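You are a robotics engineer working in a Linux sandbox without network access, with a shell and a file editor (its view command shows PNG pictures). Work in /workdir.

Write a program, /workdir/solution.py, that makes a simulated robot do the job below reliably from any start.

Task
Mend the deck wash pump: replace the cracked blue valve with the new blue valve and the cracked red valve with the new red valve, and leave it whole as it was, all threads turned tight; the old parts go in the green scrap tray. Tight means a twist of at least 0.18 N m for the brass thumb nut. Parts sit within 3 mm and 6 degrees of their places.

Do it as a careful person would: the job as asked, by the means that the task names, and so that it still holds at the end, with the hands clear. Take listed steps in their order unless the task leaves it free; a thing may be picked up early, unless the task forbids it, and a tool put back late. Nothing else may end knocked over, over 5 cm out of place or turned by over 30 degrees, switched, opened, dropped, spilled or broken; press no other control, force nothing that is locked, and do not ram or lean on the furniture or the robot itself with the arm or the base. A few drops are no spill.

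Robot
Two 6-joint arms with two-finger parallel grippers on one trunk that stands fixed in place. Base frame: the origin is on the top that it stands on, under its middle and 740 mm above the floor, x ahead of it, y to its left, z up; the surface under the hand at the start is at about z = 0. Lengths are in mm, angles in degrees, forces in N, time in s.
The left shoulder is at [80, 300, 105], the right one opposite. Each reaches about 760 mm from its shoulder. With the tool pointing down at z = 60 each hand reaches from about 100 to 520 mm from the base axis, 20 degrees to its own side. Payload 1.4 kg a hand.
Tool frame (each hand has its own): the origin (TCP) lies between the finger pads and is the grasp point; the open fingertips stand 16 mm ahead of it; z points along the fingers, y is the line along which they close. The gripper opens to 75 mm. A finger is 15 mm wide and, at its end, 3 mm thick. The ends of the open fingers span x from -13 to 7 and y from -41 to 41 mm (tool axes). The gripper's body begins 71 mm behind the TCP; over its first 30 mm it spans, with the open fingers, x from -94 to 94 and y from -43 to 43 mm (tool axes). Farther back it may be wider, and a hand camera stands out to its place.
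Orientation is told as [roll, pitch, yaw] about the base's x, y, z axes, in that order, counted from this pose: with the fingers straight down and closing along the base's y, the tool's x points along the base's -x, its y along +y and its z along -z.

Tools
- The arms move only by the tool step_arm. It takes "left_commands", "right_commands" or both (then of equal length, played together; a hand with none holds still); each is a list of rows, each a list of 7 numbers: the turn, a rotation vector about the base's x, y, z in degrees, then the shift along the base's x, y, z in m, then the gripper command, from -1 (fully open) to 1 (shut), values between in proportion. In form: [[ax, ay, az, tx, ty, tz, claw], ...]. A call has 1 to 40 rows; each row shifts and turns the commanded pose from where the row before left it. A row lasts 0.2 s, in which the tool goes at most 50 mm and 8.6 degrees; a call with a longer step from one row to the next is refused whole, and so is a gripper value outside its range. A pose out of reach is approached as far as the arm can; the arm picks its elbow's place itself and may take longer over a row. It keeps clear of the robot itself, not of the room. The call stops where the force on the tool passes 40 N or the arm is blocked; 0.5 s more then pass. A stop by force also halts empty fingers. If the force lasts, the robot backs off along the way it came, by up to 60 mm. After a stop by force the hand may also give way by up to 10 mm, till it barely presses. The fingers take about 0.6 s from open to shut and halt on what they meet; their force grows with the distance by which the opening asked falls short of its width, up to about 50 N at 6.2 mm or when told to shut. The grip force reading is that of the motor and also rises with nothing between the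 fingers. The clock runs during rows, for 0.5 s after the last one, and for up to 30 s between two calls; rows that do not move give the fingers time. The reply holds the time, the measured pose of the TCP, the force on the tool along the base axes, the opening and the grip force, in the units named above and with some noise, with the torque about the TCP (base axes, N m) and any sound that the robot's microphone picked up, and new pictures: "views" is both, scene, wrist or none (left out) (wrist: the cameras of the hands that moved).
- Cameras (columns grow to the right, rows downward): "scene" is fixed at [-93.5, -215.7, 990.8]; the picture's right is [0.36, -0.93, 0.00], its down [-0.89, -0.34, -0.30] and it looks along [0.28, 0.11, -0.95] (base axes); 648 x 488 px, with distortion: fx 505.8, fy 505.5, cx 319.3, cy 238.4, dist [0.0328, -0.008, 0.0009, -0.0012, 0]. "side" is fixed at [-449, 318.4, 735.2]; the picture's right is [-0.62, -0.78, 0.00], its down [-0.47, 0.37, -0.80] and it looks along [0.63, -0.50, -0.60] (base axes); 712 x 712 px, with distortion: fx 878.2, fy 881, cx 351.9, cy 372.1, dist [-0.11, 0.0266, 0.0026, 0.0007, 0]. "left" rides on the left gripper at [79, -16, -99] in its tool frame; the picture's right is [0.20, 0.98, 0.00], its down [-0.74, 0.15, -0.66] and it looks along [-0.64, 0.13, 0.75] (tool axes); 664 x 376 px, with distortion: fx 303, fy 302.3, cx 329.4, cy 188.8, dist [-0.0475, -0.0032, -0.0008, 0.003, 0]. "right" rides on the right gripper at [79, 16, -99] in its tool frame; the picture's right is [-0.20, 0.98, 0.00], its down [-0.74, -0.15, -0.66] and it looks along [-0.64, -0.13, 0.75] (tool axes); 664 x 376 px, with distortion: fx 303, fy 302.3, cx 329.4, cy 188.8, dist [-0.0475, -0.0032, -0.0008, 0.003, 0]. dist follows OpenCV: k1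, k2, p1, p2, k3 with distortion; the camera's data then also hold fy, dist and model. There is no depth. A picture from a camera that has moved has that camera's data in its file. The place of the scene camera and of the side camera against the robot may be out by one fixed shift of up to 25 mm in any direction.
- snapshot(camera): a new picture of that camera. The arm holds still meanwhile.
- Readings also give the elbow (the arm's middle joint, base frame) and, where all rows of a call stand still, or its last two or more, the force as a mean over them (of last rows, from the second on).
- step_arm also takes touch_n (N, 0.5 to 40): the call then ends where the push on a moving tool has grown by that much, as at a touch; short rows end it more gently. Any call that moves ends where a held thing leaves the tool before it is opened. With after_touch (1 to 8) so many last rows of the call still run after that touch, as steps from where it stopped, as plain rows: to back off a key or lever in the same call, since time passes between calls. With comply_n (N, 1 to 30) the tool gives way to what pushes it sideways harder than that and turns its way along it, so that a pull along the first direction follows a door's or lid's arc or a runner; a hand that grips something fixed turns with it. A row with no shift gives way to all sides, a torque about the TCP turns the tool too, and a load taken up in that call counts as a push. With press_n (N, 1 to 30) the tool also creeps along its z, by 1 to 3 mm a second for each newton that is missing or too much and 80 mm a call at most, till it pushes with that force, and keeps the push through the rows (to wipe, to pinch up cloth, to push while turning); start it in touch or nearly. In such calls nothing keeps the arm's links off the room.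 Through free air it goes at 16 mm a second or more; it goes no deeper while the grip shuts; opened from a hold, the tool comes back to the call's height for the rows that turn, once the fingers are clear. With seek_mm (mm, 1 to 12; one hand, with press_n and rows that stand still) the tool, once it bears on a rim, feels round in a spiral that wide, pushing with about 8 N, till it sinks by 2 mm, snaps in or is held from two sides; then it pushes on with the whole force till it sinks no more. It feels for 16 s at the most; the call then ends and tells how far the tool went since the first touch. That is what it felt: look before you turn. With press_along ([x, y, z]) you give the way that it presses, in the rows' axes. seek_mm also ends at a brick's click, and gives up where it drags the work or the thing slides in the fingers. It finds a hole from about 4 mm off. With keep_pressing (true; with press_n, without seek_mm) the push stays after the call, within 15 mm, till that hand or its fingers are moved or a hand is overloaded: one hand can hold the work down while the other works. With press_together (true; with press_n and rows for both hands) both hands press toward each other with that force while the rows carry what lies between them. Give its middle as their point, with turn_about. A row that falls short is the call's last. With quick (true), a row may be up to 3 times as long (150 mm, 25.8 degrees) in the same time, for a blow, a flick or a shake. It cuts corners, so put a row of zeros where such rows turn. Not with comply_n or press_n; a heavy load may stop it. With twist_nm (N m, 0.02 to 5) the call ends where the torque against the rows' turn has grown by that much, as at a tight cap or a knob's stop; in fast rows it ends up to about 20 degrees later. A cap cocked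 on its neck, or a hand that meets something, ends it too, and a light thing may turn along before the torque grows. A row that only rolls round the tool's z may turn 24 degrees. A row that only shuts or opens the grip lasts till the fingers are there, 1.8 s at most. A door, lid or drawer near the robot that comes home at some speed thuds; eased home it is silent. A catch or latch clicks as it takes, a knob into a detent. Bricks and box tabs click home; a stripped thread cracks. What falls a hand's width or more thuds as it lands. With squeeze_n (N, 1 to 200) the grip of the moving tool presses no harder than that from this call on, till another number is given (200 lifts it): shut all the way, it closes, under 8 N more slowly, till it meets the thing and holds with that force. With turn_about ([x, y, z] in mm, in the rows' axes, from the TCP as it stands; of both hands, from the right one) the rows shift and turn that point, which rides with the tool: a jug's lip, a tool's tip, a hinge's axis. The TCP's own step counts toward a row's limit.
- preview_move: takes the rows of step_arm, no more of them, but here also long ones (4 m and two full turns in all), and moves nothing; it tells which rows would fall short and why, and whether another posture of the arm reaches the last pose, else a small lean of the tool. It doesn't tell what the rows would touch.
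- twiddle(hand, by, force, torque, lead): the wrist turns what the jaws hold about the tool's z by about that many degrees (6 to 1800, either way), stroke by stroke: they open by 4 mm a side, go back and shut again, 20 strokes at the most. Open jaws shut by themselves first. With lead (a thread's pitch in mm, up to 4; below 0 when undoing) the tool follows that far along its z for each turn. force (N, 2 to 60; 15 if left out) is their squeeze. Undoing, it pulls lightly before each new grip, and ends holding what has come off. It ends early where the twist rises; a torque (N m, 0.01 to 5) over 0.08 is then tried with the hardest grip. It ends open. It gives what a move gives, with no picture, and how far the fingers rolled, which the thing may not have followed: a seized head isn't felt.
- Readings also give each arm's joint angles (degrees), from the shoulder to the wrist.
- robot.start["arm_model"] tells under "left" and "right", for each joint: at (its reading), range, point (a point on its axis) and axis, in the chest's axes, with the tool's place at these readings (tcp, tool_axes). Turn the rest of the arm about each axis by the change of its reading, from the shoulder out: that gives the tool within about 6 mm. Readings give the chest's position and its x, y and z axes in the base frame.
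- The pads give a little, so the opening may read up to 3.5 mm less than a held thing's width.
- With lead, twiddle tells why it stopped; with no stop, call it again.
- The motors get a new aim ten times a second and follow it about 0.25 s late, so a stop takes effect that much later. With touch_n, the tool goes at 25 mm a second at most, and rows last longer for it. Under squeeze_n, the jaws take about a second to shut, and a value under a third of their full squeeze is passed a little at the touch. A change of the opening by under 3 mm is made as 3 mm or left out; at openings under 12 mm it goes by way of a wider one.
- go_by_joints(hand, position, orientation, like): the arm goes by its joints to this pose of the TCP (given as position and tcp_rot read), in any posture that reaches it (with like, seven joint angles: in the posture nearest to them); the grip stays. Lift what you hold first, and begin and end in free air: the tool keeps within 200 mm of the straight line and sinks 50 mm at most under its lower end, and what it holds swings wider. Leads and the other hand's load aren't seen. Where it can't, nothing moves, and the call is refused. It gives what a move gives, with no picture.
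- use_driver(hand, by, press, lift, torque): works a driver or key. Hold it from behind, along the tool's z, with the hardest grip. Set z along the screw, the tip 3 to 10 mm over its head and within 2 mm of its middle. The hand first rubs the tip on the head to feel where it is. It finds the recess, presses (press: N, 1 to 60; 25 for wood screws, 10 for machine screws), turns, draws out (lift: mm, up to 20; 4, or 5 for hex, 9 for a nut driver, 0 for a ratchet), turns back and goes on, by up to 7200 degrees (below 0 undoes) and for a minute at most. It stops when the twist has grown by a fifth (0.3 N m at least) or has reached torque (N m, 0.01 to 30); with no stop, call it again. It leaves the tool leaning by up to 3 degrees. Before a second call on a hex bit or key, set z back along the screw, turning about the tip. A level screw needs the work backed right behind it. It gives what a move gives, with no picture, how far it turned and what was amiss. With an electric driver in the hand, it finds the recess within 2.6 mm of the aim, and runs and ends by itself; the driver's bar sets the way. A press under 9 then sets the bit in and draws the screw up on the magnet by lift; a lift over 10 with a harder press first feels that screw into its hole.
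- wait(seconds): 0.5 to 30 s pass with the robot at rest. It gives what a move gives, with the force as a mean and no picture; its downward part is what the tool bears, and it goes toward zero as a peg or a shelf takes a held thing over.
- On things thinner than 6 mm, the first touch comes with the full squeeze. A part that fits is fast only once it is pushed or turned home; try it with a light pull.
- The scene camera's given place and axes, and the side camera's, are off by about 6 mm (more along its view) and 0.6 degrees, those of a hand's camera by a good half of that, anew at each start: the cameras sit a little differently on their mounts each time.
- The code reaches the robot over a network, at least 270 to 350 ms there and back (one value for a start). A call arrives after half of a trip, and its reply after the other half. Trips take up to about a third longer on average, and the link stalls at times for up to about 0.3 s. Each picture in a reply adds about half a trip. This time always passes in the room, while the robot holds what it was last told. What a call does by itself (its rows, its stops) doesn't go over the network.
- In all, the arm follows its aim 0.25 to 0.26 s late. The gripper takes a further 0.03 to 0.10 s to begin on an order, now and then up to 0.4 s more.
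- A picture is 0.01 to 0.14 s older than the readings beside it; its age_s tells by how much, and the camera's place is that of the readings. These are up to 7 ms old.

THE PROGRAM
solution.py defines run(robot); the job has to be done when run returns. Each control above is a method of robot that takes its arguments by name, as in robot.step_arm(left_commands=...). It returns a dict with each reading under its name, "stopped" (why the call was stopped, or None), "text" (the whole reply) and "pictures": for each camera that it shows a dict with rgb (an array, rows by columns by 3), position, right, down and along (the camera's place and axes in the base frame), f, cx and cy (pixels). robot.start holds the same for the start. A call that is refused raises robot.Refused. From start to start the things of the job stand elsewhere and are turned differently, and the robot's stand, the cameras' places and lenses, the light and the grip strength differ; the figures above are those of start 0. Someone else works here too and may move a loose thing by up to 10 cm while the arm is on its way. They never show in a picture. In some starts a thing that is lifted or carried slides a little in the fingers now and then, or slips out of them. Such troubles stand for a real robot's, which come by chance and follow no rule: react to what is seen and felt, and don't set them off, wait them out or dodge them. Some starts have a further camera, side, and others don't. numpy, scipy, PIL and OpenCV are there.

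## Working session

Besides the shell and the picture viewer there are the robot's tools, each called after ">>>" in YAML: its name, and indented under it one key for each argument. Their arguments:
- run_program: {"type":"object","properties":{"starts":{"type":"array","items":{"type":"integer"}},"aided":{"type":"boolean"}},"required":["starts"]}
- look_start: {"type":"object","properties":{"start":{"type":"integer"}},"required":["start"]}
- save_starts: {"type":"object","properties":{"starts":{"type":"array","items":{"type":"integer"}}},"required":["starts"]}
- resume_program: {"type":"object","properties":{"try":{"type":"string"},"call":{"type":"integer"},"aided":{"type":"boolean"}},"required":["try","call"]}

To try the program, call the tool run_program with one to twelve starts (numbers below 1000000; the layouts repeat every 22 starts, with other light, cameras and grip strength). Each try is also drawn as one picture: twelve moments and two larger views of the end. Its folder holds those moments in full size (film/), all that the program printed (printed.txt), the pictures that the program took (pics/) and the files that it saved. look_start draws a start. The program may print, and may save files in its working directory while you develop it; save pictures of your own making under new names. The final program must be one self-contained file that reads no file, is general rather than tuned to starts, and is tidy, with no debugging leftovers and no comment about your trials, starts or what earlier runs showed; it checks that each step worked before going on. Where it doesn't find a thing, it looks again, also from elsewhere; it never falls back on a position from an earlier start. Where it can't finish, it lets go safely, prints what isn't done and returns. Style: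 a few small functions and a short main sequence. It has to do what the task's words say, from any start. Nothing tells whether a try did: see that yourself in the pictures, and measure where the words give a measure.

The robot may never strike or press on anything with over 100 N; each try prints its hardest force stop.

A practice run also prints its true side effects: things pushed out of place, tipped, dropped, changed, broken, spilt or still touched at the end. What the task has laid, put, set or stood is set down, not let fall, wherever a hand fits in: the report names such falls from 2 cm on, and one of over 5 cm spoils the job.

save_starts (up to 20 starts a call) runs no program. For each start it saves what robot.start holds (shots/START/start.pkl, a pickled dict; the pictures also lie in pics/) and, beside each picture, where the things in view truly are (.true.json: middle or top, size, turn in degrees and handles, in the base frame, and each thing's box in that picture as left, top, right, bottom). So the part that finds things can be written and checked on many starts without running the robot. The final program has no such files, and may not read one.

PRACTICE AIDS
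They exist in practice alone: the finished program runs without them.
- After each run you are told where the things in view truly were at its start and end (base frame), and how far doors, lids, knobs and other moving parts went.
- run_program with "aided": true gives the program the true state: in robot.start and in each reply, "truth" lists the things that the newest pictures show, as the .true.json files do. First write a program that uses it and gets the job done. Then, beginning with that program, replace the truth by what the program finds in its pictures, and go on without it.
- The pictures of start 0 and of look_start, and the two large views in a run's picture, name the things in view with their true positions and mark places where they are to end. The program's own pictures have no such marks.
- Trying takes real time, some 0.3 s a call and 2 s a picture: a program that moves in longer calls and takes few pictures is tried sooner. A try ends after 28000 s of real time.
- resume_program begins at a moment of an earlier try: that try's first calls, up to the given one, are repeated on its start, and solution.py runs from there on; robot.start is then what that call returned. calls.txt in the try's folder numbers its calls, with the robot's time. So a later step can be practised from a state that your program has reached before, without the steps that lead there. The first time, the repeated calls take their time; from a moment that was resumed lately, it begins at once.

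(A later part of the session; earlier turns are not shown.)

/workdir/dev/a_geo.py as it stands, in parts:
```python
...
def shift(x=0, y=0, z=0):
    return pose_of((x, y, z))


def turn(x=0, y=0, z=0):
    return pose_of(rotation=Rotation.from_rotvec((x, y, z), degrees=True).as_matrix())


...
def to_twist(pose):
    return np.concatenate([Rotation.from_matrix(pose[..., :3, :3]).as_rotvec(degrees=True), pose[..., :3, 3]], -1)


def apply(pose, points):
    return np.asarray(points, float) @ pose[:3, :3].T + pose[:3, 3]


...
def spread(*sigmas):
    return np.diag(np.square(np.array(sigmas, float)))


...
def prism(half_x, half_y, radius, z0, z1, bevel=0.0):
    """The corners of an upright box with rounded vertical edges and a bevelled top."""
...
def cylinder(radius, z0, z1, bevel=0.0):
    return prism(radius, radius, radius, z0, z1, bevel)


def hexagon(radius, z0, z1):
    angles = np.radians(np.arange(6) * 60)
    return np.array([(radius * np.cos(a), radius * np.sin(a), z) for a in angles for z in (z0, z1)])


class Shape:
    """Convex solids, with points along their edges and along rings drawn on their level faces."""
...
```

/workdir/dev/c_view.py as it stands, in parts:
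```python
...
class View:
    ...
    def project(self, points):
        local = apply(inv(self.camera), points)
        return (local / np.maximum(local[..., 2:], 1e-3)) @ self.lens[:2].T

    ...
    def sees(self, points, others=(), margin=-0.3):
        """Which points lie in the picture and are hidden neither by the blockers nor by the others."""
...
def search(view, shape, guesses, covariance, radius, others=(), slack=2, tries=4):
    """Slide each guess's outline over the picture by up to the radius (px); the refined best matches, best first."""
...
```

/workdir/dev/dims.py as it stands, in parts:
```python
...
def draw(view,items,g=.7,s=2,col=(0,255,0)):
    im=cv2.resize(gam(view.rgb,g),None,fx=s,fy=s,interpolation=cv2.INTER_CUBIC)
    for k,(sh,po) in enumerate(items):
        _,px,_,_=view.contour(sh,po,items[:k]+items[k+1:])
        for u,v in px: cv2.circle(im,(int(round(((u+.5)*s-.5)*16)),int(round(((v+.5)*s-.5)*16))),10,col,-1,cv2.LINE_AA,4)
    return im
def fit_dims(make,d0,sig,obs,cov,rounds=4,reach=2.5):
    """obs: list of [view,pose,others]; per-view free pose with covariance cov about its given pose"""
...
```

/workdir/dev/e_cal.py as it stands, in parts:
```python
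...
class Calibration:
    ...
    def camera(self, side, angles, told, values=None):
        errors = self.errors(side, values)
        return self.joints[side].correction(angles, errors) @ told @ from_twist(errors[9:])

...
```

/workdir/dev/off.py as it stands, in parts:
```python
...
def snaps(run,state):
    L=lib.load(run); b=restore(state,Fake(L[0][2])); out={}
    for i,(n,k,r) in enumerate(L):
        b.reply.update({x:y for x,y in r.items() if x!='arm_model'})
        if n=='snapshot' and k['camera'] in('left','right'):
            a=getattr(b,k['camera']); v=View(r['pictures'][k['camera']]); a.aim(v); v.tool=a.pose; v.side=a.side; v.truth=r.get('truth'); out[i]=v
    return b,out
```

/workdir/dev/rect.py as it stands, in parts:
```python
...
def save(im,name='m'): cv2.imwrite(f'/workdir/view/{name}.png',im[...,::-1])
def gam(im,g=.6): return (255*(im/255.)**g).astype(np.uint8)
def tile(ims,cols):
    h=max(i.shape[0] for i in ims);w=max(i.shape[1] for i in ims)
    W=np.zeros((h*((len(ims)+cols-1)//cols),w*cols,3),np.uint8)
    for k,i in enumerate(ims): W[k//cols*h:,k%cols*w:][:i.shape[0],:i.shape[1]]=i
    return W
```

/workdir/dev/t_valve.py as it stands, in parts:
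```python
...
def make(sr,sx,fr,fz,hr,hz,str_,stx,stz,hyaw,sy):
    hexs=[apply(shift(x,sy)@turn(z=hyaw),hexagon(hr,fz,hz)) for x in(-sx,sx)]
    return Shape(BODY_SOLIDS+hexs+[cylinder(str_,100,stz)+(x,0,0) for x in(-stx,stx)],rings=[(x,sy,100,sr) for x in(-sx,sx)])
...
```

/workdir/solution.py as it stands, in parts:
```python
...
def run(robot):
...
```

```bash
cd /workdir/dev; cat x_nut.py dbg.py head.py off.py t_valve.py lib.py dims.py
```

```text
SWEEP=120
def over_stud(arm, x, z, roll=0):
    place = apply(arm.bench.calibration.pump(), (x, 0, z))
    return arm.eased(pointing_down(place, arm.bearing(place) + roll), 1, place - 8 * UP)
def arc(arm, x, heights, rolls):
    count = int(abs(rolls[1] - rolls[0]) / 22) + 1
    return arm.rows([over_stud(arm, x, np.interp(t, np.linspace(0, 1, len(heights)), heights), np.interp(t, (0, 1), rolls))
                     for t in np.arange(1, count + 1) / count], turning=24)
def approach(arm,x):
    arm.opening=38
    arm.move(*arm.swing(over_stud(arm,x,175)))
    arm.rebase()
    arm.move(over_stud(arm,x,160)); arm.sight_pump(arm.look(),WHOLE if x>0 else COVERED); arm.rebase()
    arm.send(arc(arm,x,(160,152),(0,-SWEEP))+arm.still()); arm.sight_pump(arm.look(),COVERED); arm.rebase()
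    arm.settle(over_stud(arm,x,141.5,-SWEEP))
def unscrew(arm,x,strokes=14):
    z=141.5
    for i in range(strokes):
        arm.opening=0
        pull=3.5 if i>=7 else 0
        arm.send(arm.still()+arc(arm,x,(z,z+.3+pull,z+.67+pull),(-SWEEP,SWEEP))+arm.still(),squeeze_n=25); z+=.67
        log('stroke',i,'up',arm.pose[2,3]-z)
        if i==0: arm.sight_pump(arm.look(),COVERED)
        if pull and arm.reading('ft_force')[2]>-3.5:
            arm.move(over_stud(arm,x,z+pull+3,SWEEP),step=1.6); log('  up',arm.pose[2,3]-z)
            if arm.reading('ft_force')[2]>-5: return z
        rows=arm.rows([over_stud(arm,x,z,SWEEP)])+arm.still() if pull else []
        arm.opening=36
        arm.send(rows+arm.still()+arc(arm,x,(z,z),(SWEEP,-SWEEP))+arm.still())
        arm.goal[2,3]=arm.told[2,3]
        arm.rebase(.3)
def held_nut(a,tag):
    v=a.look(); P=a.sight_pump(v,COVERED)
    g=inv(P)@a.pose
    f=search(v,NUT,[P@shift(*g[:2,3],g[2,3]-19+z) for z in (-2,0,2)],spread(3,3,1,2,2,3),4,[(COVERED,P)])[0]
    DEBUG(v,f'{tag} nut {to_twist(inv(P)@f.pose)} {f.share:.2f} tool {to_twist(inv(P)@a.pose@TOOL_DOWN)}',(NUT,f.pose))
    return f.pose
def park(arm,x,z,spot):
    arm.move(over_stud(arm,x,z+10,SWEEP),step=4)
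    arm.send(arc(arm,x,(z+10,z+10),(SWEEP,0))+arm.still()); arm.rebase()
    held=inv(arm.pose)@held_nut(arm,'lifted')
    out=over_stud(arm,x*1.8,z+12)
    arm.move(out,step=12)
    up=shift(*spot,0)@turn(z=arm.bearing(np.array(spot)))
    want=pointing_down((*spot,0),arm.bearing(np.array(spot)))@held
    nutp=shift(*spot,0)@turn(z=heading(want[:,0]))
    tool=nutp@inv(held)
    arm.move(*arm.swing(shift(z=110)@tool)); arm.rebase()
    arm.settle(shift(z=8)@tool,within=2); arm.look()
    log('touch',arm.move(shift(z=-4)@tool,step=1.5,touch_n=4),(arm.pose@held)[:3,3])
    arm.send(arm.still(2)); log((arm.pose@held)[:3,3])
    arm.grip(45); arm.look(); arm.rebase()
    arm.move(shift(z=30)@tool); arm.look()
    arm.move(shift(z=120)@tool); arm.look()
import sys; sys.path.insert(0,'/workdir/dev')
import lib,pickle,os
np.set_printoptions(precision=2,suppress=True,linewidth=200)
LOG=open('out.txt','w',buffering=1); NCALL=[0]; NPIC=[0]
def log(*a): print(*a,file=LOG)
class Rec:
    def __init__(s,robot): s.r=robot; s.start=robot.start; s.Refused=robot.Refused; s.f=open('log.pkl','wb'); s.put('start',{},robot.start)
    def put(s,n,k,r): pickle.dump((n,k,r),s.f); s.f.flush()
    def __getattr__(s,n):
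        def f(**k):
            r=getattr(s.r,n)(**k); s.put(n,k,r); NCALL[0]+=1
            h=k.get('hand') or ('left' if 'left_commands' in k else 'right'); o={a:b for a,b in k.items() if 'commands' not in a and a!='hand'}
            if n!='snapshot' and h+'_position' in r: log(f"  #{NCALL[0]} {n[:7]} {h[0]} {o or ''} t{r['time_s']} p{r[h+'_position']} q4 {r[h+'_joint angles'][4]} F{r[h+'_ft_force']} Mz {r[h+'_wrist_torque'][2]} w{r[h+'_grip_width']}/{r[h+'_grip_force']}",r['stopped'] or '',lib.extra(r)[:330])
            return r
        return f
def DEBUG(view,text,*items):
    NPIC[0]+=1; log(f'[d{NPIC[0]:03d} #{NCALL[0]}]',text); os.makedirs('dbg',exist_ok=True); s=2
    im=cv2.resize((255*(view.rgb/255.)**.75).astype(np.uint8),None,fx=s,fy=s,interpolation=cv2.INTER_CUBIC)
    for k,(sh,po) in enumerate(items):
        _,px,_,_=view.contour(sh,po,items[:k]+items[k+1:])
        for u,v in px: cv2.circle(im,(int(round(((u+.5)*s-.5)*16)),int(round(((v+.5)*s-.5)*16))),10,(0,255,0) if k==0 else (255,0,255),-1,cv2.LINE_AA,4)
    cv2.imwrite(f'dbg/d{NPIC[0]:03d}.jpg',im[...,::-1],[cv2.IMWRITE_JPEG_QUALITY,90])
def keep(name,b):
    pickle.dump(({k:v for k,v in b.calibration.__dict__.items() if k!='joints'},b.reply['arm_model'],b.right.opening,b.left.opening),open(f'/workdir/dev/state_{name}.pkl','wb')); log('KEEP',name,'at call',NCALL[0])
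def restore(name,robot):
    c,am,r,l=pickle.load(open(f'/workdir/dev/state_{name}.pkl','rb')); robot.start['arm_model']=am
    b=Bench(robot,np.eye(4)); b.calibration.__dict__.update(c); b.right.opening=r; b.left.opening=l; return b
for f in('a_geo','b_model','c_view','d_find','e_cal','f_arm','dbg'): exec(compile(open(f'/workdir/dev/{f}.py').read(),f,'exec'))
def home(arm):
    arm.move(*arm.swing(arm.leaned(pointing_down(arm.joints.foot+(190,0,185),0),10)))
def calib(arm):
    for k,(back,z,yaw) in enumerate(((50,200,0),(10,195,-40),(25,190,40))):
        c=arm.bench.calibration.pump()[:3,3]; b=arm.bearing(c)
        p=c-back*turn(z=b+yaw)[:3,0]+(0,0,z)
        arm.move(*arm.swing(arm.eased(pointing_down(p,b+yaw),4))); arm.send(arm.still(2))
        v=arm.look()
        if k<2: arm.sight_fingers(v)
        arm.sight_pump(v,WHOLE,wide=True)
"""offline helper: replay logs with a kept calibration"""
import os,sys; sys.path.insert(0,'/workdir/dev'); os.makedirs('/tmp/off',exist_ok=True); os.chdir('/tmp/off')
exec(open('/workdir/dev/head.py').read())
from rect import tile,save,gam
import dims
from dims import fit_dims,draw
class Fake:
    Refused=Exception
    def __init__(s,st): s.start=dict(st)
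def snaps(run,state):
    L=lib.load(run); b=restore(state,Fake(L[0][2])); out={}
    for i,(n,k,r) in enumerate(L):
        b.reply.update({x:y for x,y in r.items() if x!='arm_model'})
        if n=='snapshot' and k['camera'] in('left','right'):
            a=getattr(b,k['camera']); v=View(r['pictures'][k['camera']]); a.aim(v); v.tool=a.pose; v.side=a.side; v.truth=r.get('truth'); out[i]=v
    return b,out
exec(open('/workdir/dev/off.py').read())
obs=[];tobs=[];vobs=[];hobs=[]
def make(sr,sx,fr,fz,hr,hz,str_,stx,stz,hyaw,sy):
    hexs=[apply(shift(x,sy)@turn(z=hyaw),hexagon(hr,fz,hz)) for x in(-sx,sx)]
    return Shape(BODY_SOLIDS+hexs+[cylinder(str_,100,stz)+(x,0,0) for x in(-stx,stx)],rings=[(x,sy,100,sr) for x in(-sx,sx)])
for run,st in(('011_start0','v199'),('011_start16','v173')):
    b,V=snaps(run,st); ks=sorted(V); P=b.calibration.pump()
    for k in ks[-17:-9]:
        f=search(V[k],BODY,[P],spread(.5,.5,.7,2,2,2),8)[0]; obs.append([V[k],f.pose,[]])
d=fit_dims(make,dict(sr=13,sx=23,fr=12,fz=100,hr=7,hz=115,str_=3,stx=58,stz=129,hyaw=0,sy=0),{},obs,spread(.5,.5,.5,2,2,2))
ims=[]
for o in obs[1:5]+obs[9:11]:
    im=draw(o[0],[(make(**d),o[3])],s=3); u,v=(o[0].project(apply(o[3],(0,0,108)))*3).astype(int); ims.append(im[max(v-250,0):,max(u-400,0):][:500,:800])
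save(tile(ims,2))
import numpy as np, pickle, cv2
from scipy.spatial.transform import Rotation as Rot
np.set_printoptions(precision=2,suppress=True,linewidth=160)
R0=np.diag([-1.,1,-1])
BASE={'left':np.array([60,300.]),'right':np.array([60,-300.])}
def ori(yaw,lean,az=None):
    az=yaw if az is None else az
    return (Rot.from_euler('z',az,degrees=True)*Rot.from_euler('y',-lean,degrees=True)*Rot.from_euler('z',yaw-az,degrees=True)).as_matrix()@R0
def azim(s,p): d=np.array(p[:2])-BASE[s]; return np.degrees(np.arctan2(d[1],d[0]))
class Rec:
    """Records every reply."""
    def __init__(s,robot): s.r=robot; s.start=robot.start; s.Refused=robot.Refused; s.f=open('log.pkl','wb'); s.put('start',{},robot.start)
    def put(s,n,k,r): pickle.dump((n,k,r),s.f); s.f.flush()
    def __getattr__(s,n):
        def f(**k):
            r=getattr(s.r,n)(**k); s.put(n,k,r); return r
        return f
def load(run):
    import glob
    f=open(glob.glob(f'/workdir/runs/{run}*/log.pkl')[0],'rb'); out=[]
    while True:
        try: out.append(pickle.load(f))
        except EOFError: return out
def pose(r,s): return np.array(r[s+'_position']), Rot.from_euler('xyz',r[s+'_tcp_rot'],degrees=True).as_matrix()@R0
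def extra(r): return ' | '.join(l for l in r['text'].split('\n') if not l.startswith(('left_','right_','chest','time_s')) and 'allow a turn' not in l)
class X:
    def __init__(s,robot):
        s.robot=Rec(robot); s.last=robot.start; s.cmd={h:pose(s.last,h) for h in BASE}; s.claw={h:-1 for h in BASE}
    def show(s,h,r,tag=''):
        s.last=r; a,b=pose(r,h); p,R=s.cmd[h]
        print(tag,h,'t',r['time_s'],'at',a,'err',a-p,Rot.from_matrix(b@R.T).as_rotvec(degrees=True).round(1),'q',r[h+'_joint angles'],'F',r[h+'_ft_force'],'M',r[h+'_wrist_torque'],'w',r[h+'_grip_width'],r[h+'_grip_force'],r['stopped'],extra(r))
    def go(s,h,p,R=None,views='none',claw=None,step=30,still=0,**k):
        p0,Ra=s.cmd[h]; p=np.array(p,float); R=Ra if R is None else R
        if claw is not None: s.claw[h]=claw
        rv=Rot.from_matrix(R@Ra.T).as_rotvec(degrees=True)
        n=int(max(1,np.ceil(np.linalg.norm(p-p0)/step),np.ceil(np.linalg.norm(rv)/8)))
        rows=[[*(rv/n),*((p-p0)/n/1000),s.claw[h]]]*n+[[0]*6+[s.claw[h]]]*still
        r=s.robot.step_arm(**{h+'_commands':[[float(x) for x in w] for w in rows]},views=views,**k); s.cmd[h]=(p,R)
        s.show(h,r); return r
    def sync(s,h): s.cmd[h]=pose(s.last,h)
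def truth(r,name): return [t for t in r['truth'] if t['name']==name and 'centre' in t]
import sys; sys.path.insert(0,'/workdir/dev')
exec(open('/workdir/dev/a_geo.py').read()); exec(open('/workdir/dev/c_view.py').read())
import lib,pickle,functools
from rect import tile,save,gam,views
from scipy.spatial import cKDTree
FS=[(14.4,6.2,-4.7,0,2.7),(0,6.3,-17.7,0,5.3),(-12.5,6.5,-29,.8,7.4),(-48,6.5,-61,3,22)]
@functools.lru_cache(None)
def fingers(w):
    sec=lambda sg:[[(x,sg*(y+w/2),z) for x,y in ((n,i),(n,o),(f,i),(f,i+1.0))] for z,n,f,i,o in FS]
    return Shape([sec(sg)[k]+sec(sg)[k+1] for sg in(-1,1) for k in range(3)],plain=[prism(36,70,1,-95,-64)+(-20,0,0)]+[[(x,sg*(y+w/2),z) for x in(7,-60) for y in (3,24) for z in(-48,-70)] for sg in(-1,1)],seamless=True)
def draw(view,items,g=.7,s=2,col=(0,255,0)):
    im=cv2.resize(gam(view.rgb,g),None,fx=s,fy=s,interpolation=cv2.INTER_CUBIC)
    for k,(sh,po) in enumerate(items):
        _,px,_,_=view.contour(sh,po,items[:k]+items[k+1:])
        for u,v in px: cv2.circle(im,(int(round(((u+.5)*s-.5)*16)),int(round(((v+.5)*s-.5)*16))),10,col,-1,cv2.LINE_AA,4)
    return im
def fit_dims(make,d0,sig,obs,cov,rounds=4,reach=2.5):
    """obs: list of [view,pose,others]; per-view free pose with covariance cov about its given pose"""
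    names=list(d0); d=np.array([d0[k] for k in names],float); dstart=d.copy(); sg=np.array([sig.get(k,3) for k in names])
    for it in range(rounds):
        sh=make(**dict(zip(names,d))); key=lambda r:np.c_[r[:,:3],3*(r[:,3:6]/norm(r[:,3:6],axis=1,keepdims=True))**2]
        alt=[make(**dict(zip(names,d+e*.05))) for e in np.eye(len(d))]; trees=[cKDTree(key(a.rows)) for a in alt]
        H=np.diag(1/sg**2); g=(dstart-d)/sg**2; shares=[]
        for o in obs:
            vw,P0,oth=o[:3]; f=refine(vw,sh,P0,cov,oth,start=o[3] if len(o)>3 else None); o[3:]=[f.pose]; shares.append(f.share)
            if f.share<.25: continue
            pts,st=sh.outline(apply(inv(f.pose),vw.camera[:3,3])); st=st[vw.sees(apply(f.pose,pts),[(sh,f.pose),*oth])]
            pts,px,nr,ln=vw.contour(sh,f.pose,oth); off,cl=vw.nearest_edges(px,nr,reach); w=cl*ln/(1+(off/(reach/2))**2)**2
            J=[]; u=st/norm(st,axis=1,keepdims=True)
            for a,t in zip(alt,trees):
                dl=a.rows[t.query(key(np.c_[pts,st]))[1],:3]-pts; dl-=u*(dl*u).sum(1,keepdims=True); dl[norm(dl,axis=1)>.2]=0
                J.append(((vw.project(apply(f.pose,pts+dl))-px)*nr).sum(1)/.05)
            for e in np.eye(6): J.append(((vw.project(apply(f.pose@from_twist(e*.01),pts))-px)*nr).sum(1)/.01)
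            J=np.array(J).T; A=J.T*w@J; b=J.T*w@off; n=len(d); A[n:,n:]+=inv(cov); b[n:]-=inv(cov)@to_twist(inv(P0)@f.pose)
            K=A[:n,n:]@inv(A[n:,n:]); H+=A[:n,:n]-K@A[n:,:n]; g+=b[:n]-K@b[n:]
        d+=np.linalg.solve(H,g)
        print('share',np.round(np.percentile(shares,[0,10,50,90]),2))
    print({k:(round(float(a),2),round(float(b),2)) for k,a,b in zip(names,d,np.sqrt(np.diag(inv(H))))})
    return dict(zip(names,d))
```

```bash
cd /workdir; cat dev/rect.py dev/mont.py dev/tab.py; cat > /tmp/a.py <<'E'
exec(open('/workdir/dev/off.py').read())
b,V=snaps('011_start0','v199'); ks=sorted(V); print(ks)
ims=[cv2.resize(gam(V[k].rgb,.75),None,fx=1,fy=1) for k in ks[-9:]]
save(tile(ims,3))
print(V[ks[-1]].truth)
E
python3 /tmp/a.py
```

```text
import sys; sys.path.insert(0,'/workdir/dev')
from sfm import *
def rect(p,R,t,o,ex,ey,xr,yr,s=4,grid=10):
    xs,ys=np.meshgrid(np.arange(xr[0],xr[1],1/s),np.arange(yr[1],yr[0],-1/s))
    P=o+xs.reshape(-1,1)*ex+ys.reshape(-1,1)*ey
    C=(P-t)@R; ok=(C[:,2]>10)&(np.abs(C[:,0])<1.3*C[:,2])&(np.abs(C[:,1])<.8*C[:,2])
    uv=proj(p,R,t,P); uv[~ok]=-9
    return cv2.remap(p['rgb'],uv.reshape(*xs.shape,2).astype(np.float32),None,cv2.INTER_CUBIC)
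def ticks(im,xr,yr,s=4,grid=10):
    im=im.copy()
    for x in range(-200,200,grid):
        for y in range(-200,200,grid):
            cv2.circle(im,(int(round((x-xr[0])*s)),int(round((yr[1]-y)*s))),1 if x and y else 2,(0,255,0),-1)
    return im
def save(im,name='m'): cv2.imwrite(f'/workdir/view/{name}.png',im[...,::-1])
def gam(im,g=.6): return (255*(im/255.)**g).astype(np.uint8)
def tile(ims,cols):
    h=max(i.shape[0] for i in ims);w=max(i.shape[1] for i in ims)
    W=np.zeros((h*((len(ims)+cols-1)//cols),w*cols,3),np.uint8)
    for k,i in enumerate(ims): W[k//cols*h:,k%cols*w:][:i.shape[0],:i.shape[1]]=i
    return W
import sys
from PIL import Image, ImageDraw
def mont(out,files,cols=2,scale=1.0):
    ims=[Image.open(f).convert('RGB') for f in files]
    ims=[i.resize((int(i.width*scale),int(i.height*scale)),Image.LANCZOS) for i in ims]
    w=max(i.width for i in ims);h=max(i.height for i in ims)
    W=Image.new('RGB',(w*cols,h*((len(ims)+cols-1)//cols)))
    for k,i in enumerate(ims):
        ImageDraw.Draw(i).text((3,3),files[k].split('/')[-1],fill=(0,255,0))
        W.paste(i,((k%cols)*w,(k//cols)*h))
    W.save(out)
if __name__=='__main__':
    mont('/workdir/view/m.png',sys.argv[3:],int(sys.argv[1]),float(sys.argv[2]))
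import json,glob,pickle
for s in range(40):
    d=pickle.load(open(f'shots/{s}/start.pkl','rb'))
    th={}
    for f in glob.glob(f'shots/{s}/pics/*.true.json'):
        for t in json.load(open(f))['things']:
            if 'centre' in t: th[(t['name'],tuple(t['centre']))]=t
    print(s,list(d['pictures']),d['pictures']['scene']['position'],d['pictures']['scene']['f'],d['left_position'],d['right_position'])
    print('    ',' | '.join(f"{k[0]} {[int(x) for x in k[1]]} {t['yaw']:.0f}"+(f" {[int(x) for x in t['size']]}" if s<22 and ('pump' in k[0] or 'tray' in k[0]) else '') for k,t in sorted(th.items()) if 'plug' not in k[0]))
[5, 8, 11, 15, 18, 21, 24, 26, 31, 52, 56, 60, 62, 64, 68, 70, 75, 96, 102, 106, 108, 110, 113, 116, 118, 120, 122, 124, 126, 132, 134, 136, 139, 141, 143, 145, 147, 149, 151, 153, 155, 157, 159, 161, 163, 165, 167, 169, 171]
[{'name': 'deck wash pump', 'centre': [198.0, -50.0, 65.0], 'size': [148.0, 109.0, 129.0], 'yaw': -107.0, 'tilt': 0, 'foot_top_z': [0.0, 129.0]}, {'name': 'new blue valve', 'centre': [1.0, -126.0, 13.0], 'size': [24.0, 24.0, 25.0], 'yaw': -89.0, 'tilt': 0, 'foot_top_z': [0.0, 25.0]}, {'name': 'new red valve', 'centre': [63.0, -74.0, 13.0], 'size': [24.0, 24.0, 25.0], 'yaw': -58.0, 'tilt': 0, 'foot_top_z': [0.0, 25.0]}, {'name': 'black pump head', 'centre': [248.0, 208.0, 20.0], 'size': [148.0, 56.0, 40.0], 'yaw': -63.0, 'tilt': 0, 'foot_top_z': [0.0, 40.0]}, {'name': 'brass thumb nut', 'centre': [144.0, 138.0, 8.0], 'size': [28.0, 27.0, 15.0], 'yaw': -120.0, 'tilt': 180, 'foot_top_z': [0.0, 15.0]}, {'name': 'brass thumb nut', 'centre': [255.0, -384.0, 8.0], 'size': [28.0, 27.0, 15.0], 'yaw': 39.0, 'tilt': 0, 'foot_top_z': [0.0, 15.0]}, {'name': 'cracked blue valve', 'centre': [207.0, -29.0, 103.0], 'size': [24.0, 24.0, 25.0], 'yaw':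 -107.0, 'tilt': 0, 'foot_top_z': [90.0, 115.0]}, {'name': 'cracked red valve', 'centre': [194.0, -73.0, 103.0], 'size': [24.0, 24.0, 25.0], 'yaw': -107.0, 'tilt': 0, 'foot_top_z': [90.0, 115.0]}, {'name': 'green scrap tray', 'top': [241.0, -246.0, 4.0], 'size': [100.0, 80.0], 'yaw': 109.0}, {'name': 'green scrap tray', 'centre': [241.0, -246.0, 13.0], 'size': [110.0, 90.0, 25.0], 'yaw': -71.0, 'tilt': 0, 'foot_top_z': [0.0, 25.0]}, {'name': 'pump leaflet', 'centre': [467.0, -85.0, 133.0], 'size': [420.0, 193.0, 265.0], 'yaw': -75.0, 'tilt': 0, 'foot_top_z': [0.0, 265.0]}]
```

View /workdir/start0/pics/000_scene.png

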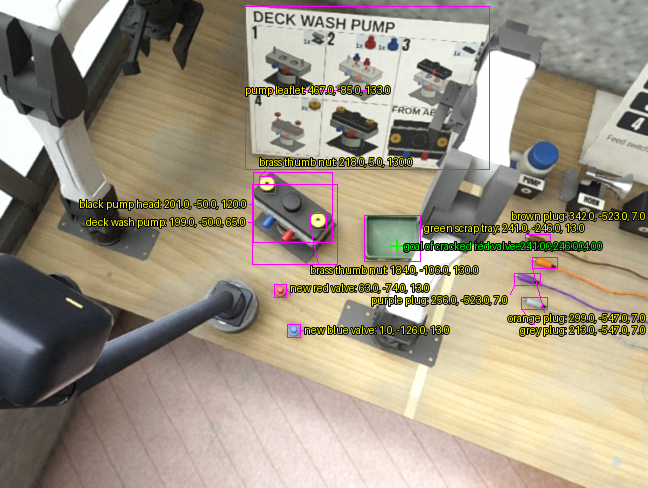

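View /workdir/view/m.png

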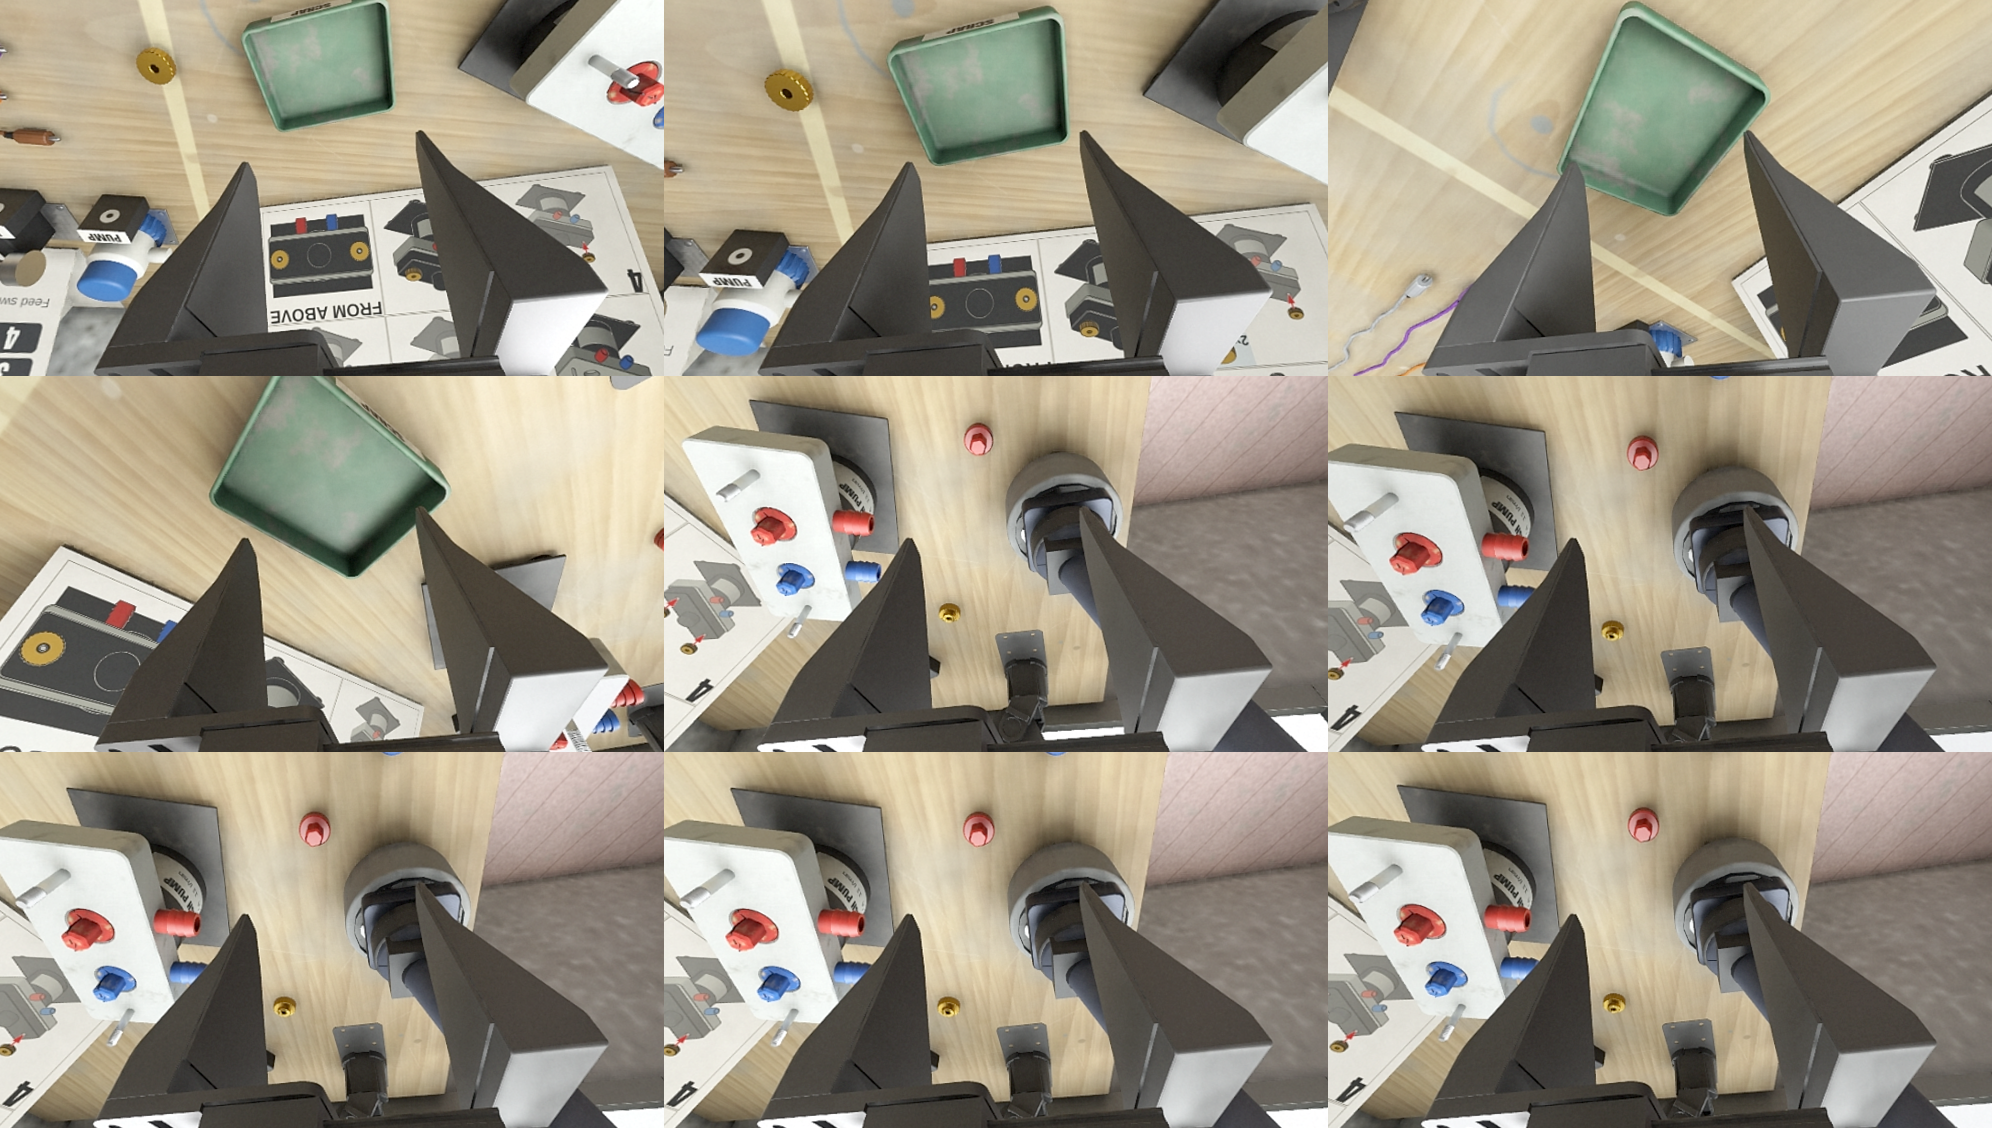

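```bash
cd /workdir; cat > /tmp/a.py <<'E'
exec(open('/workdir/dev/off.py').read())
ims={}
for run,st in(('011_start0','v199'),('011_start16','v173')):
    b,V=snaps(run,st); ks=sorted(V)
    for k in ks:
        v=V[k]
        for t in v.truth or []:
            if t['name'] in('new red valve','new blue valve','brass thumb nut','black pump head') and 'centre' in t and t['centre'][2]<60:
                c=np.array(t['centre']); d=norm(c-v.camera[:3,3])
                if d<(330 if 'head' in t['name'] else 260) and v.sees(c[None])[0]:
                    u,w=v.project(c); r=int(303/d*(90 if 'head' in t['name'] else 25))
                    im=cv2.getRectSubPix(gam(v.rgb,.75),(2*r,2*r),(float(u),float(w))); im=cv2.resize(im,(250,250),interpolation=cv2.INTER_CUBIC)
                    cv2.putText(im,f'{run[-2:]} {k} {d:.0f}',(3,14),0,.5,(0,255,0))
                    ims.setdefault(t['name'],[]).append(im)
print({k:len(v) for k,v in ims.items()})
al=[i for k,v in ims.items() for i in v[:12]]
save(tile(al,8))
E
python3 /tmp/a.py
```

```text
{'brass thumb nut': 16, 'black pump head': 5, 'new red valve': 9, 'new blue valve': 2}
```

View /workdir/view/m.png

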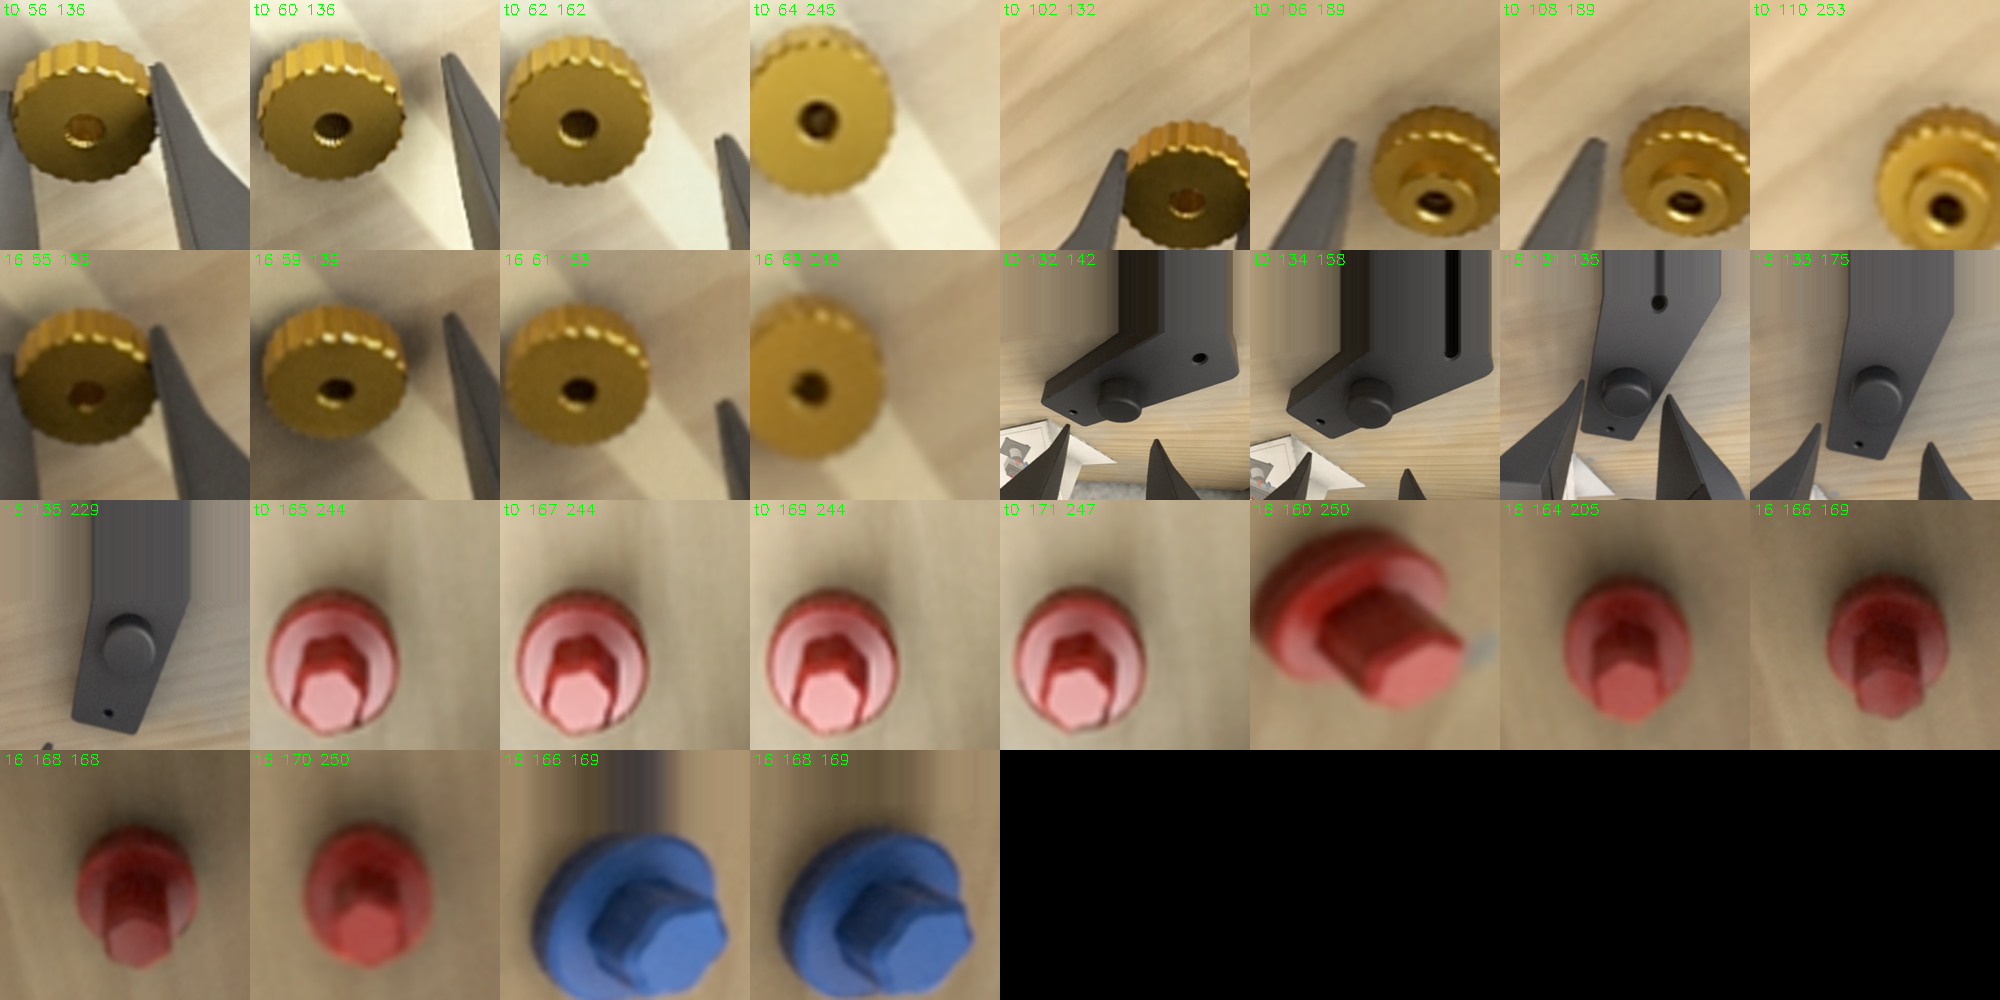

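```bash
cd /workdir; cat > dev/t_parts.py <<'E'
exec(open('/workdir/dev/off.py').read())
def mv(fr,f0,f1,hr,hz): return Shape([cylinder(fr,f0,f1),hexagon(hr,f1,hz)])
def mt(hx,hy,r,h,w,fl):
    return Shape([prism(hx,hy,r,0,h)])
def mh(hx,hr): return Shape(HEAD_SOLIDS,rings=[(x,0,22,hr) for x in(-hx,hx)])
def mn(cr,h0): return Shape([cylinder(13.55,h0,NUT_HEIGHT),cylinder(cr,0,h0)])
vo=[];to=[];ho=[];no=[]
for run,st in(('011_start0','v199'),('011_start16','v173')):
    b,V=snaps(run,st); ks=sorted(V)
    for k in ks:
        v=V[k]
        for t in v.truth or []:
            if 'centre' not in t or t['centre'][2]>60: continue
            c=np.array(t['centre']); d=norm(c-v.camera[:3,3]); P=shift(*c[:2])@turn(z=t['yaw'])
            if not v.sees(c[None])[0]: continue
            if t['name'].startswith('new') and d<260:
                f=search(v,mv(12,0,10,7.2,25),[P],spread(.5,.5,1,6,6,2),16)[0]; print(k,t['name'],f.share,to_twist(inv(P)@f.pose)); vo.append([v,f.pose,[]])
            if 'tray' in t['name'] and d<330:
                f=search(v,mt(55,45,6,25,0,0),[P],spread(.5,.5,2,6,6,2),16)[0]; print(k,t['name'],f.share,to_twist(inv(P)@f.pose)); to.append([v,f.pose,[]])
            if 'head' in t['name'] and d<330:
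                f=search(v,mh(58,4),[P],spread(.5,.5,2,6,6,2),16)[0]; print(k,t['name'],f.share,to_twist(inv(P)@f.pose)); ho.append([v,f.pose,[]])
            if 'nut' in t['name'] and d<200 and t['tilt']>170 and k>103:
                P=P@shift(z=15)@turn(x=180)
                f=search(v,mn(7,6),[P],spread(.5,.5,2,6,6,2),26)[0]; print(k,t['name'],f.share,to_twist(inv(P)@f.pose)); no.append([v,f.pose,[]])
ims=[]
for make,d0,sig,obs,z,r in((mv,dict(fr=12,f0=0,f1=10,hr=7.2,hz=25),dict(hz=.1),vo,12,25),(mt,dict(hx=55,hy=45,r=6,h=25,w=0,fl=0),dict(hx=.3),to,12,90),(mh,dict(hx=58,hr=4),{},ho,20,90),(mn,dict(cr=7,h0=6),{},no,7,25)):
    d=fit_dims(make,d0,sig,obs,spread(.5,.5,3,2,2,1.5))
    for o in obs[-6:]:
        s=max(2,int(160/r)); im=draw(o[0],[(make(**d),o[3])],s=s); c=apply(o[3],(0,0,z)); u,w=o[0].project(c)*s; R=int(303/norm(c-o[0].camera[:3,3])*r*s)
        ims.append(cv2.resize(cv2.getRectSubPix(im,(2*R,2*R),(float(u),float(w))),(330,330),interpolation=cv2.INTER_AREA))
save(tile(ims,6))
E
python3 dev/t_parts.py
```

```text
26 green scrap tray 0.38917034269291456 [-0.04  0.15 -1.74  4.07  3.55 -0.04]
106 brass thumb nut 0.43599110695956883 [  0.03   0.     0.13  -8.13 -15.19  -1.59]
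108 brass thumb nut 0.4263664319064776 [  0.02  -0.03   0.13  -8.18 -15.18  -1.58]
132 black pump head 0.23644544759713435 [-0.34 -0.21 -1.75 10.38 11.82 -0.97]
134 black pump head 0.3460220442494923 [-0.1   0.41 -1.66 13.17 12.2  -2.1 ]
143 green scrap tray 0.3893664053969411 [-0.1   0.41 -0.22  7.62  1.22 -1.79]
155 green scrap tray 0.4705379417791054 [ 0.03  0.04 -0.69  7.89  0.43 -6.63]
157 green scrap tray 0.6748269976256478 [-0.53 -0.33 -1.95  7.08  0.38 -7.55]
159 green scrap tray 0.41102392799392556 [-0.05  1.36 -1.29  6.29 -4.38 -1.09]
161 green scrap tray 0.5615860586090122 [ 0.35 -0.76 -1.93  3.92 -0.1  -3.58]
165 new red valve 0.5043560031490663 [-0.09  0.01 -0.01 -0.98 12.25  0.99]
167 new red valve 0.510717347131937 [-0.1  -0.02 -0.01 -1.   12.38  1.09]
169 new red valve 0.5056473186616623 [-0.1  -0.   -0.02 -0.96 12.35  1.06]
171 new red valve 0.5490601698146063 [-0.06  0.03  0.03 -0.16 12.27  1.27]
30 green scrap tray 0.5870270011852488 [-0.01  0.54 -1.37  3.32  2.49  0.36]
131 black pump head 0.5276964154186287 [-0.03  0.25 -2.11  7.09  3.15 -0.23]
133 black pump head 0.6323727728515444 [ 0.11  0.75 -2.02  7.69  3.32  0.03]
135 black pump head 0.5859753222550524 [ 0.14  0.73 -1.98  7.79  4.44 -0.02]
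142 green scrap tray 0.4498190926343557 [ 0.06  0.31 -1.1   5.23  0.46 -2.47]
154 green scrap tray 0.6814523594211045 [-0.49 -0.08 -0.98  6.11  3.83 -5.76]
156 green scrap tray 0.6119511957012513 [-0.22 -0.19 -0.68  5.51  3.39 -5.17]
158 green scrap tray 0.5552851928702399 [-0.08 -1.59 -1.2   7.46  2.49 -4.6 ]
160 new red valve 0.3531580064882121 [ 0.06 -0.02 -0.07 -1.93 -0.5   0.16]
160 green scrap tray 0.6337087270452365 [-0.23 -0.39 -0.61  0.69  1.11 -3.42]
162 green scrap tray 0.6505722162446727 [-0.14  0.32 -1.38  0.1   4.63 -0.66]
164 new red valve 0.3905845736565588 [ 0.06  0.07 -0.05 -6.55  0.82  1.6 ]
164 green scrap tray 0.5792755664020038 [-0.65  0.22 -1.23 -1.13  6.4  -1.55]
166 new blue valve 0.3620183099268984 [-0.4  -0.06  0.2  -5.22 -6.12  1.78]
166 new red valve 0.36374527599503337 [ 0.13  0.17 -0.23 -6.34 -1.44  1.81]
166 green scrap tray 0.5285308620537941 [-0.01  0.2  -0.95 -2.63  6.72 -1.44]
168 new blue valve 0.3326371934494314 [-0.37  0.02  0.18 -5.07 -5.78  1.94]
168 new red valve 0.3706480249339537 [ 0.15  0.09 -0.2  -5.91 -1.48  2.  ]
168 green scrap tray 0.5105545378537242 [ 0.07  0.18 -0.81 -3.03  6.22 -0.78]
170 new red valve 0.4200506823503169 [ 0.08  0.    0.   -5.57  2.18  1.1 ]
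170 green scrap tray 0.6398199692427965 [-0.06  0.29 -1.35  0.56  4.29 -0.6 ]
share [0.35 0.36 0.4  0.51]
share [0.39 0.4  0.44 0.53]
share [0.4  0.44 0.5  0.56]
share [0.41 0.46 0.52 0.59]
{'fr': (12.25, 0.05), 'f0': (2.43, 0.29), 'f1': (10.4, 0.22), 'hr': (7.16, 0.05), 'hz': (24.99, 0.1)}
share [0.4  0.41 0.61 0.7 ]
share [0.4  0.41 0.61 0.74]
share [0.39 0.41 0.61 0.75]
share [0.38 0.41 0.6  0.75]
{'hx': (55.0, 0.11), 'hy': (44.61, 0.1), 'r': (5.46, 0.26), 'h': (24.83, 0.16), 'w': (0.0, 3.0), 'fl': (0.0, 3.0)}
share [0.3  0.37 0.54 0.62]
share [0.32 0.38 0.54 0.63]
share [0.47 0.47 0.56 0.63]
share [0.48 0.48 0.6  0.63]
{'hx': (58.04, 0.13), 'hr': (3.46, 0.07)}
share [0.44 0.44 0.44 0.44]
share [0.53 0.53 0.53 0.53]
share [0.56 0.56 0.56 0.56]
share [0.55 0.56 0.56 0.56]
{'cr': (7.63, 0.15), 'h0': (6.79, 0.26)}
```

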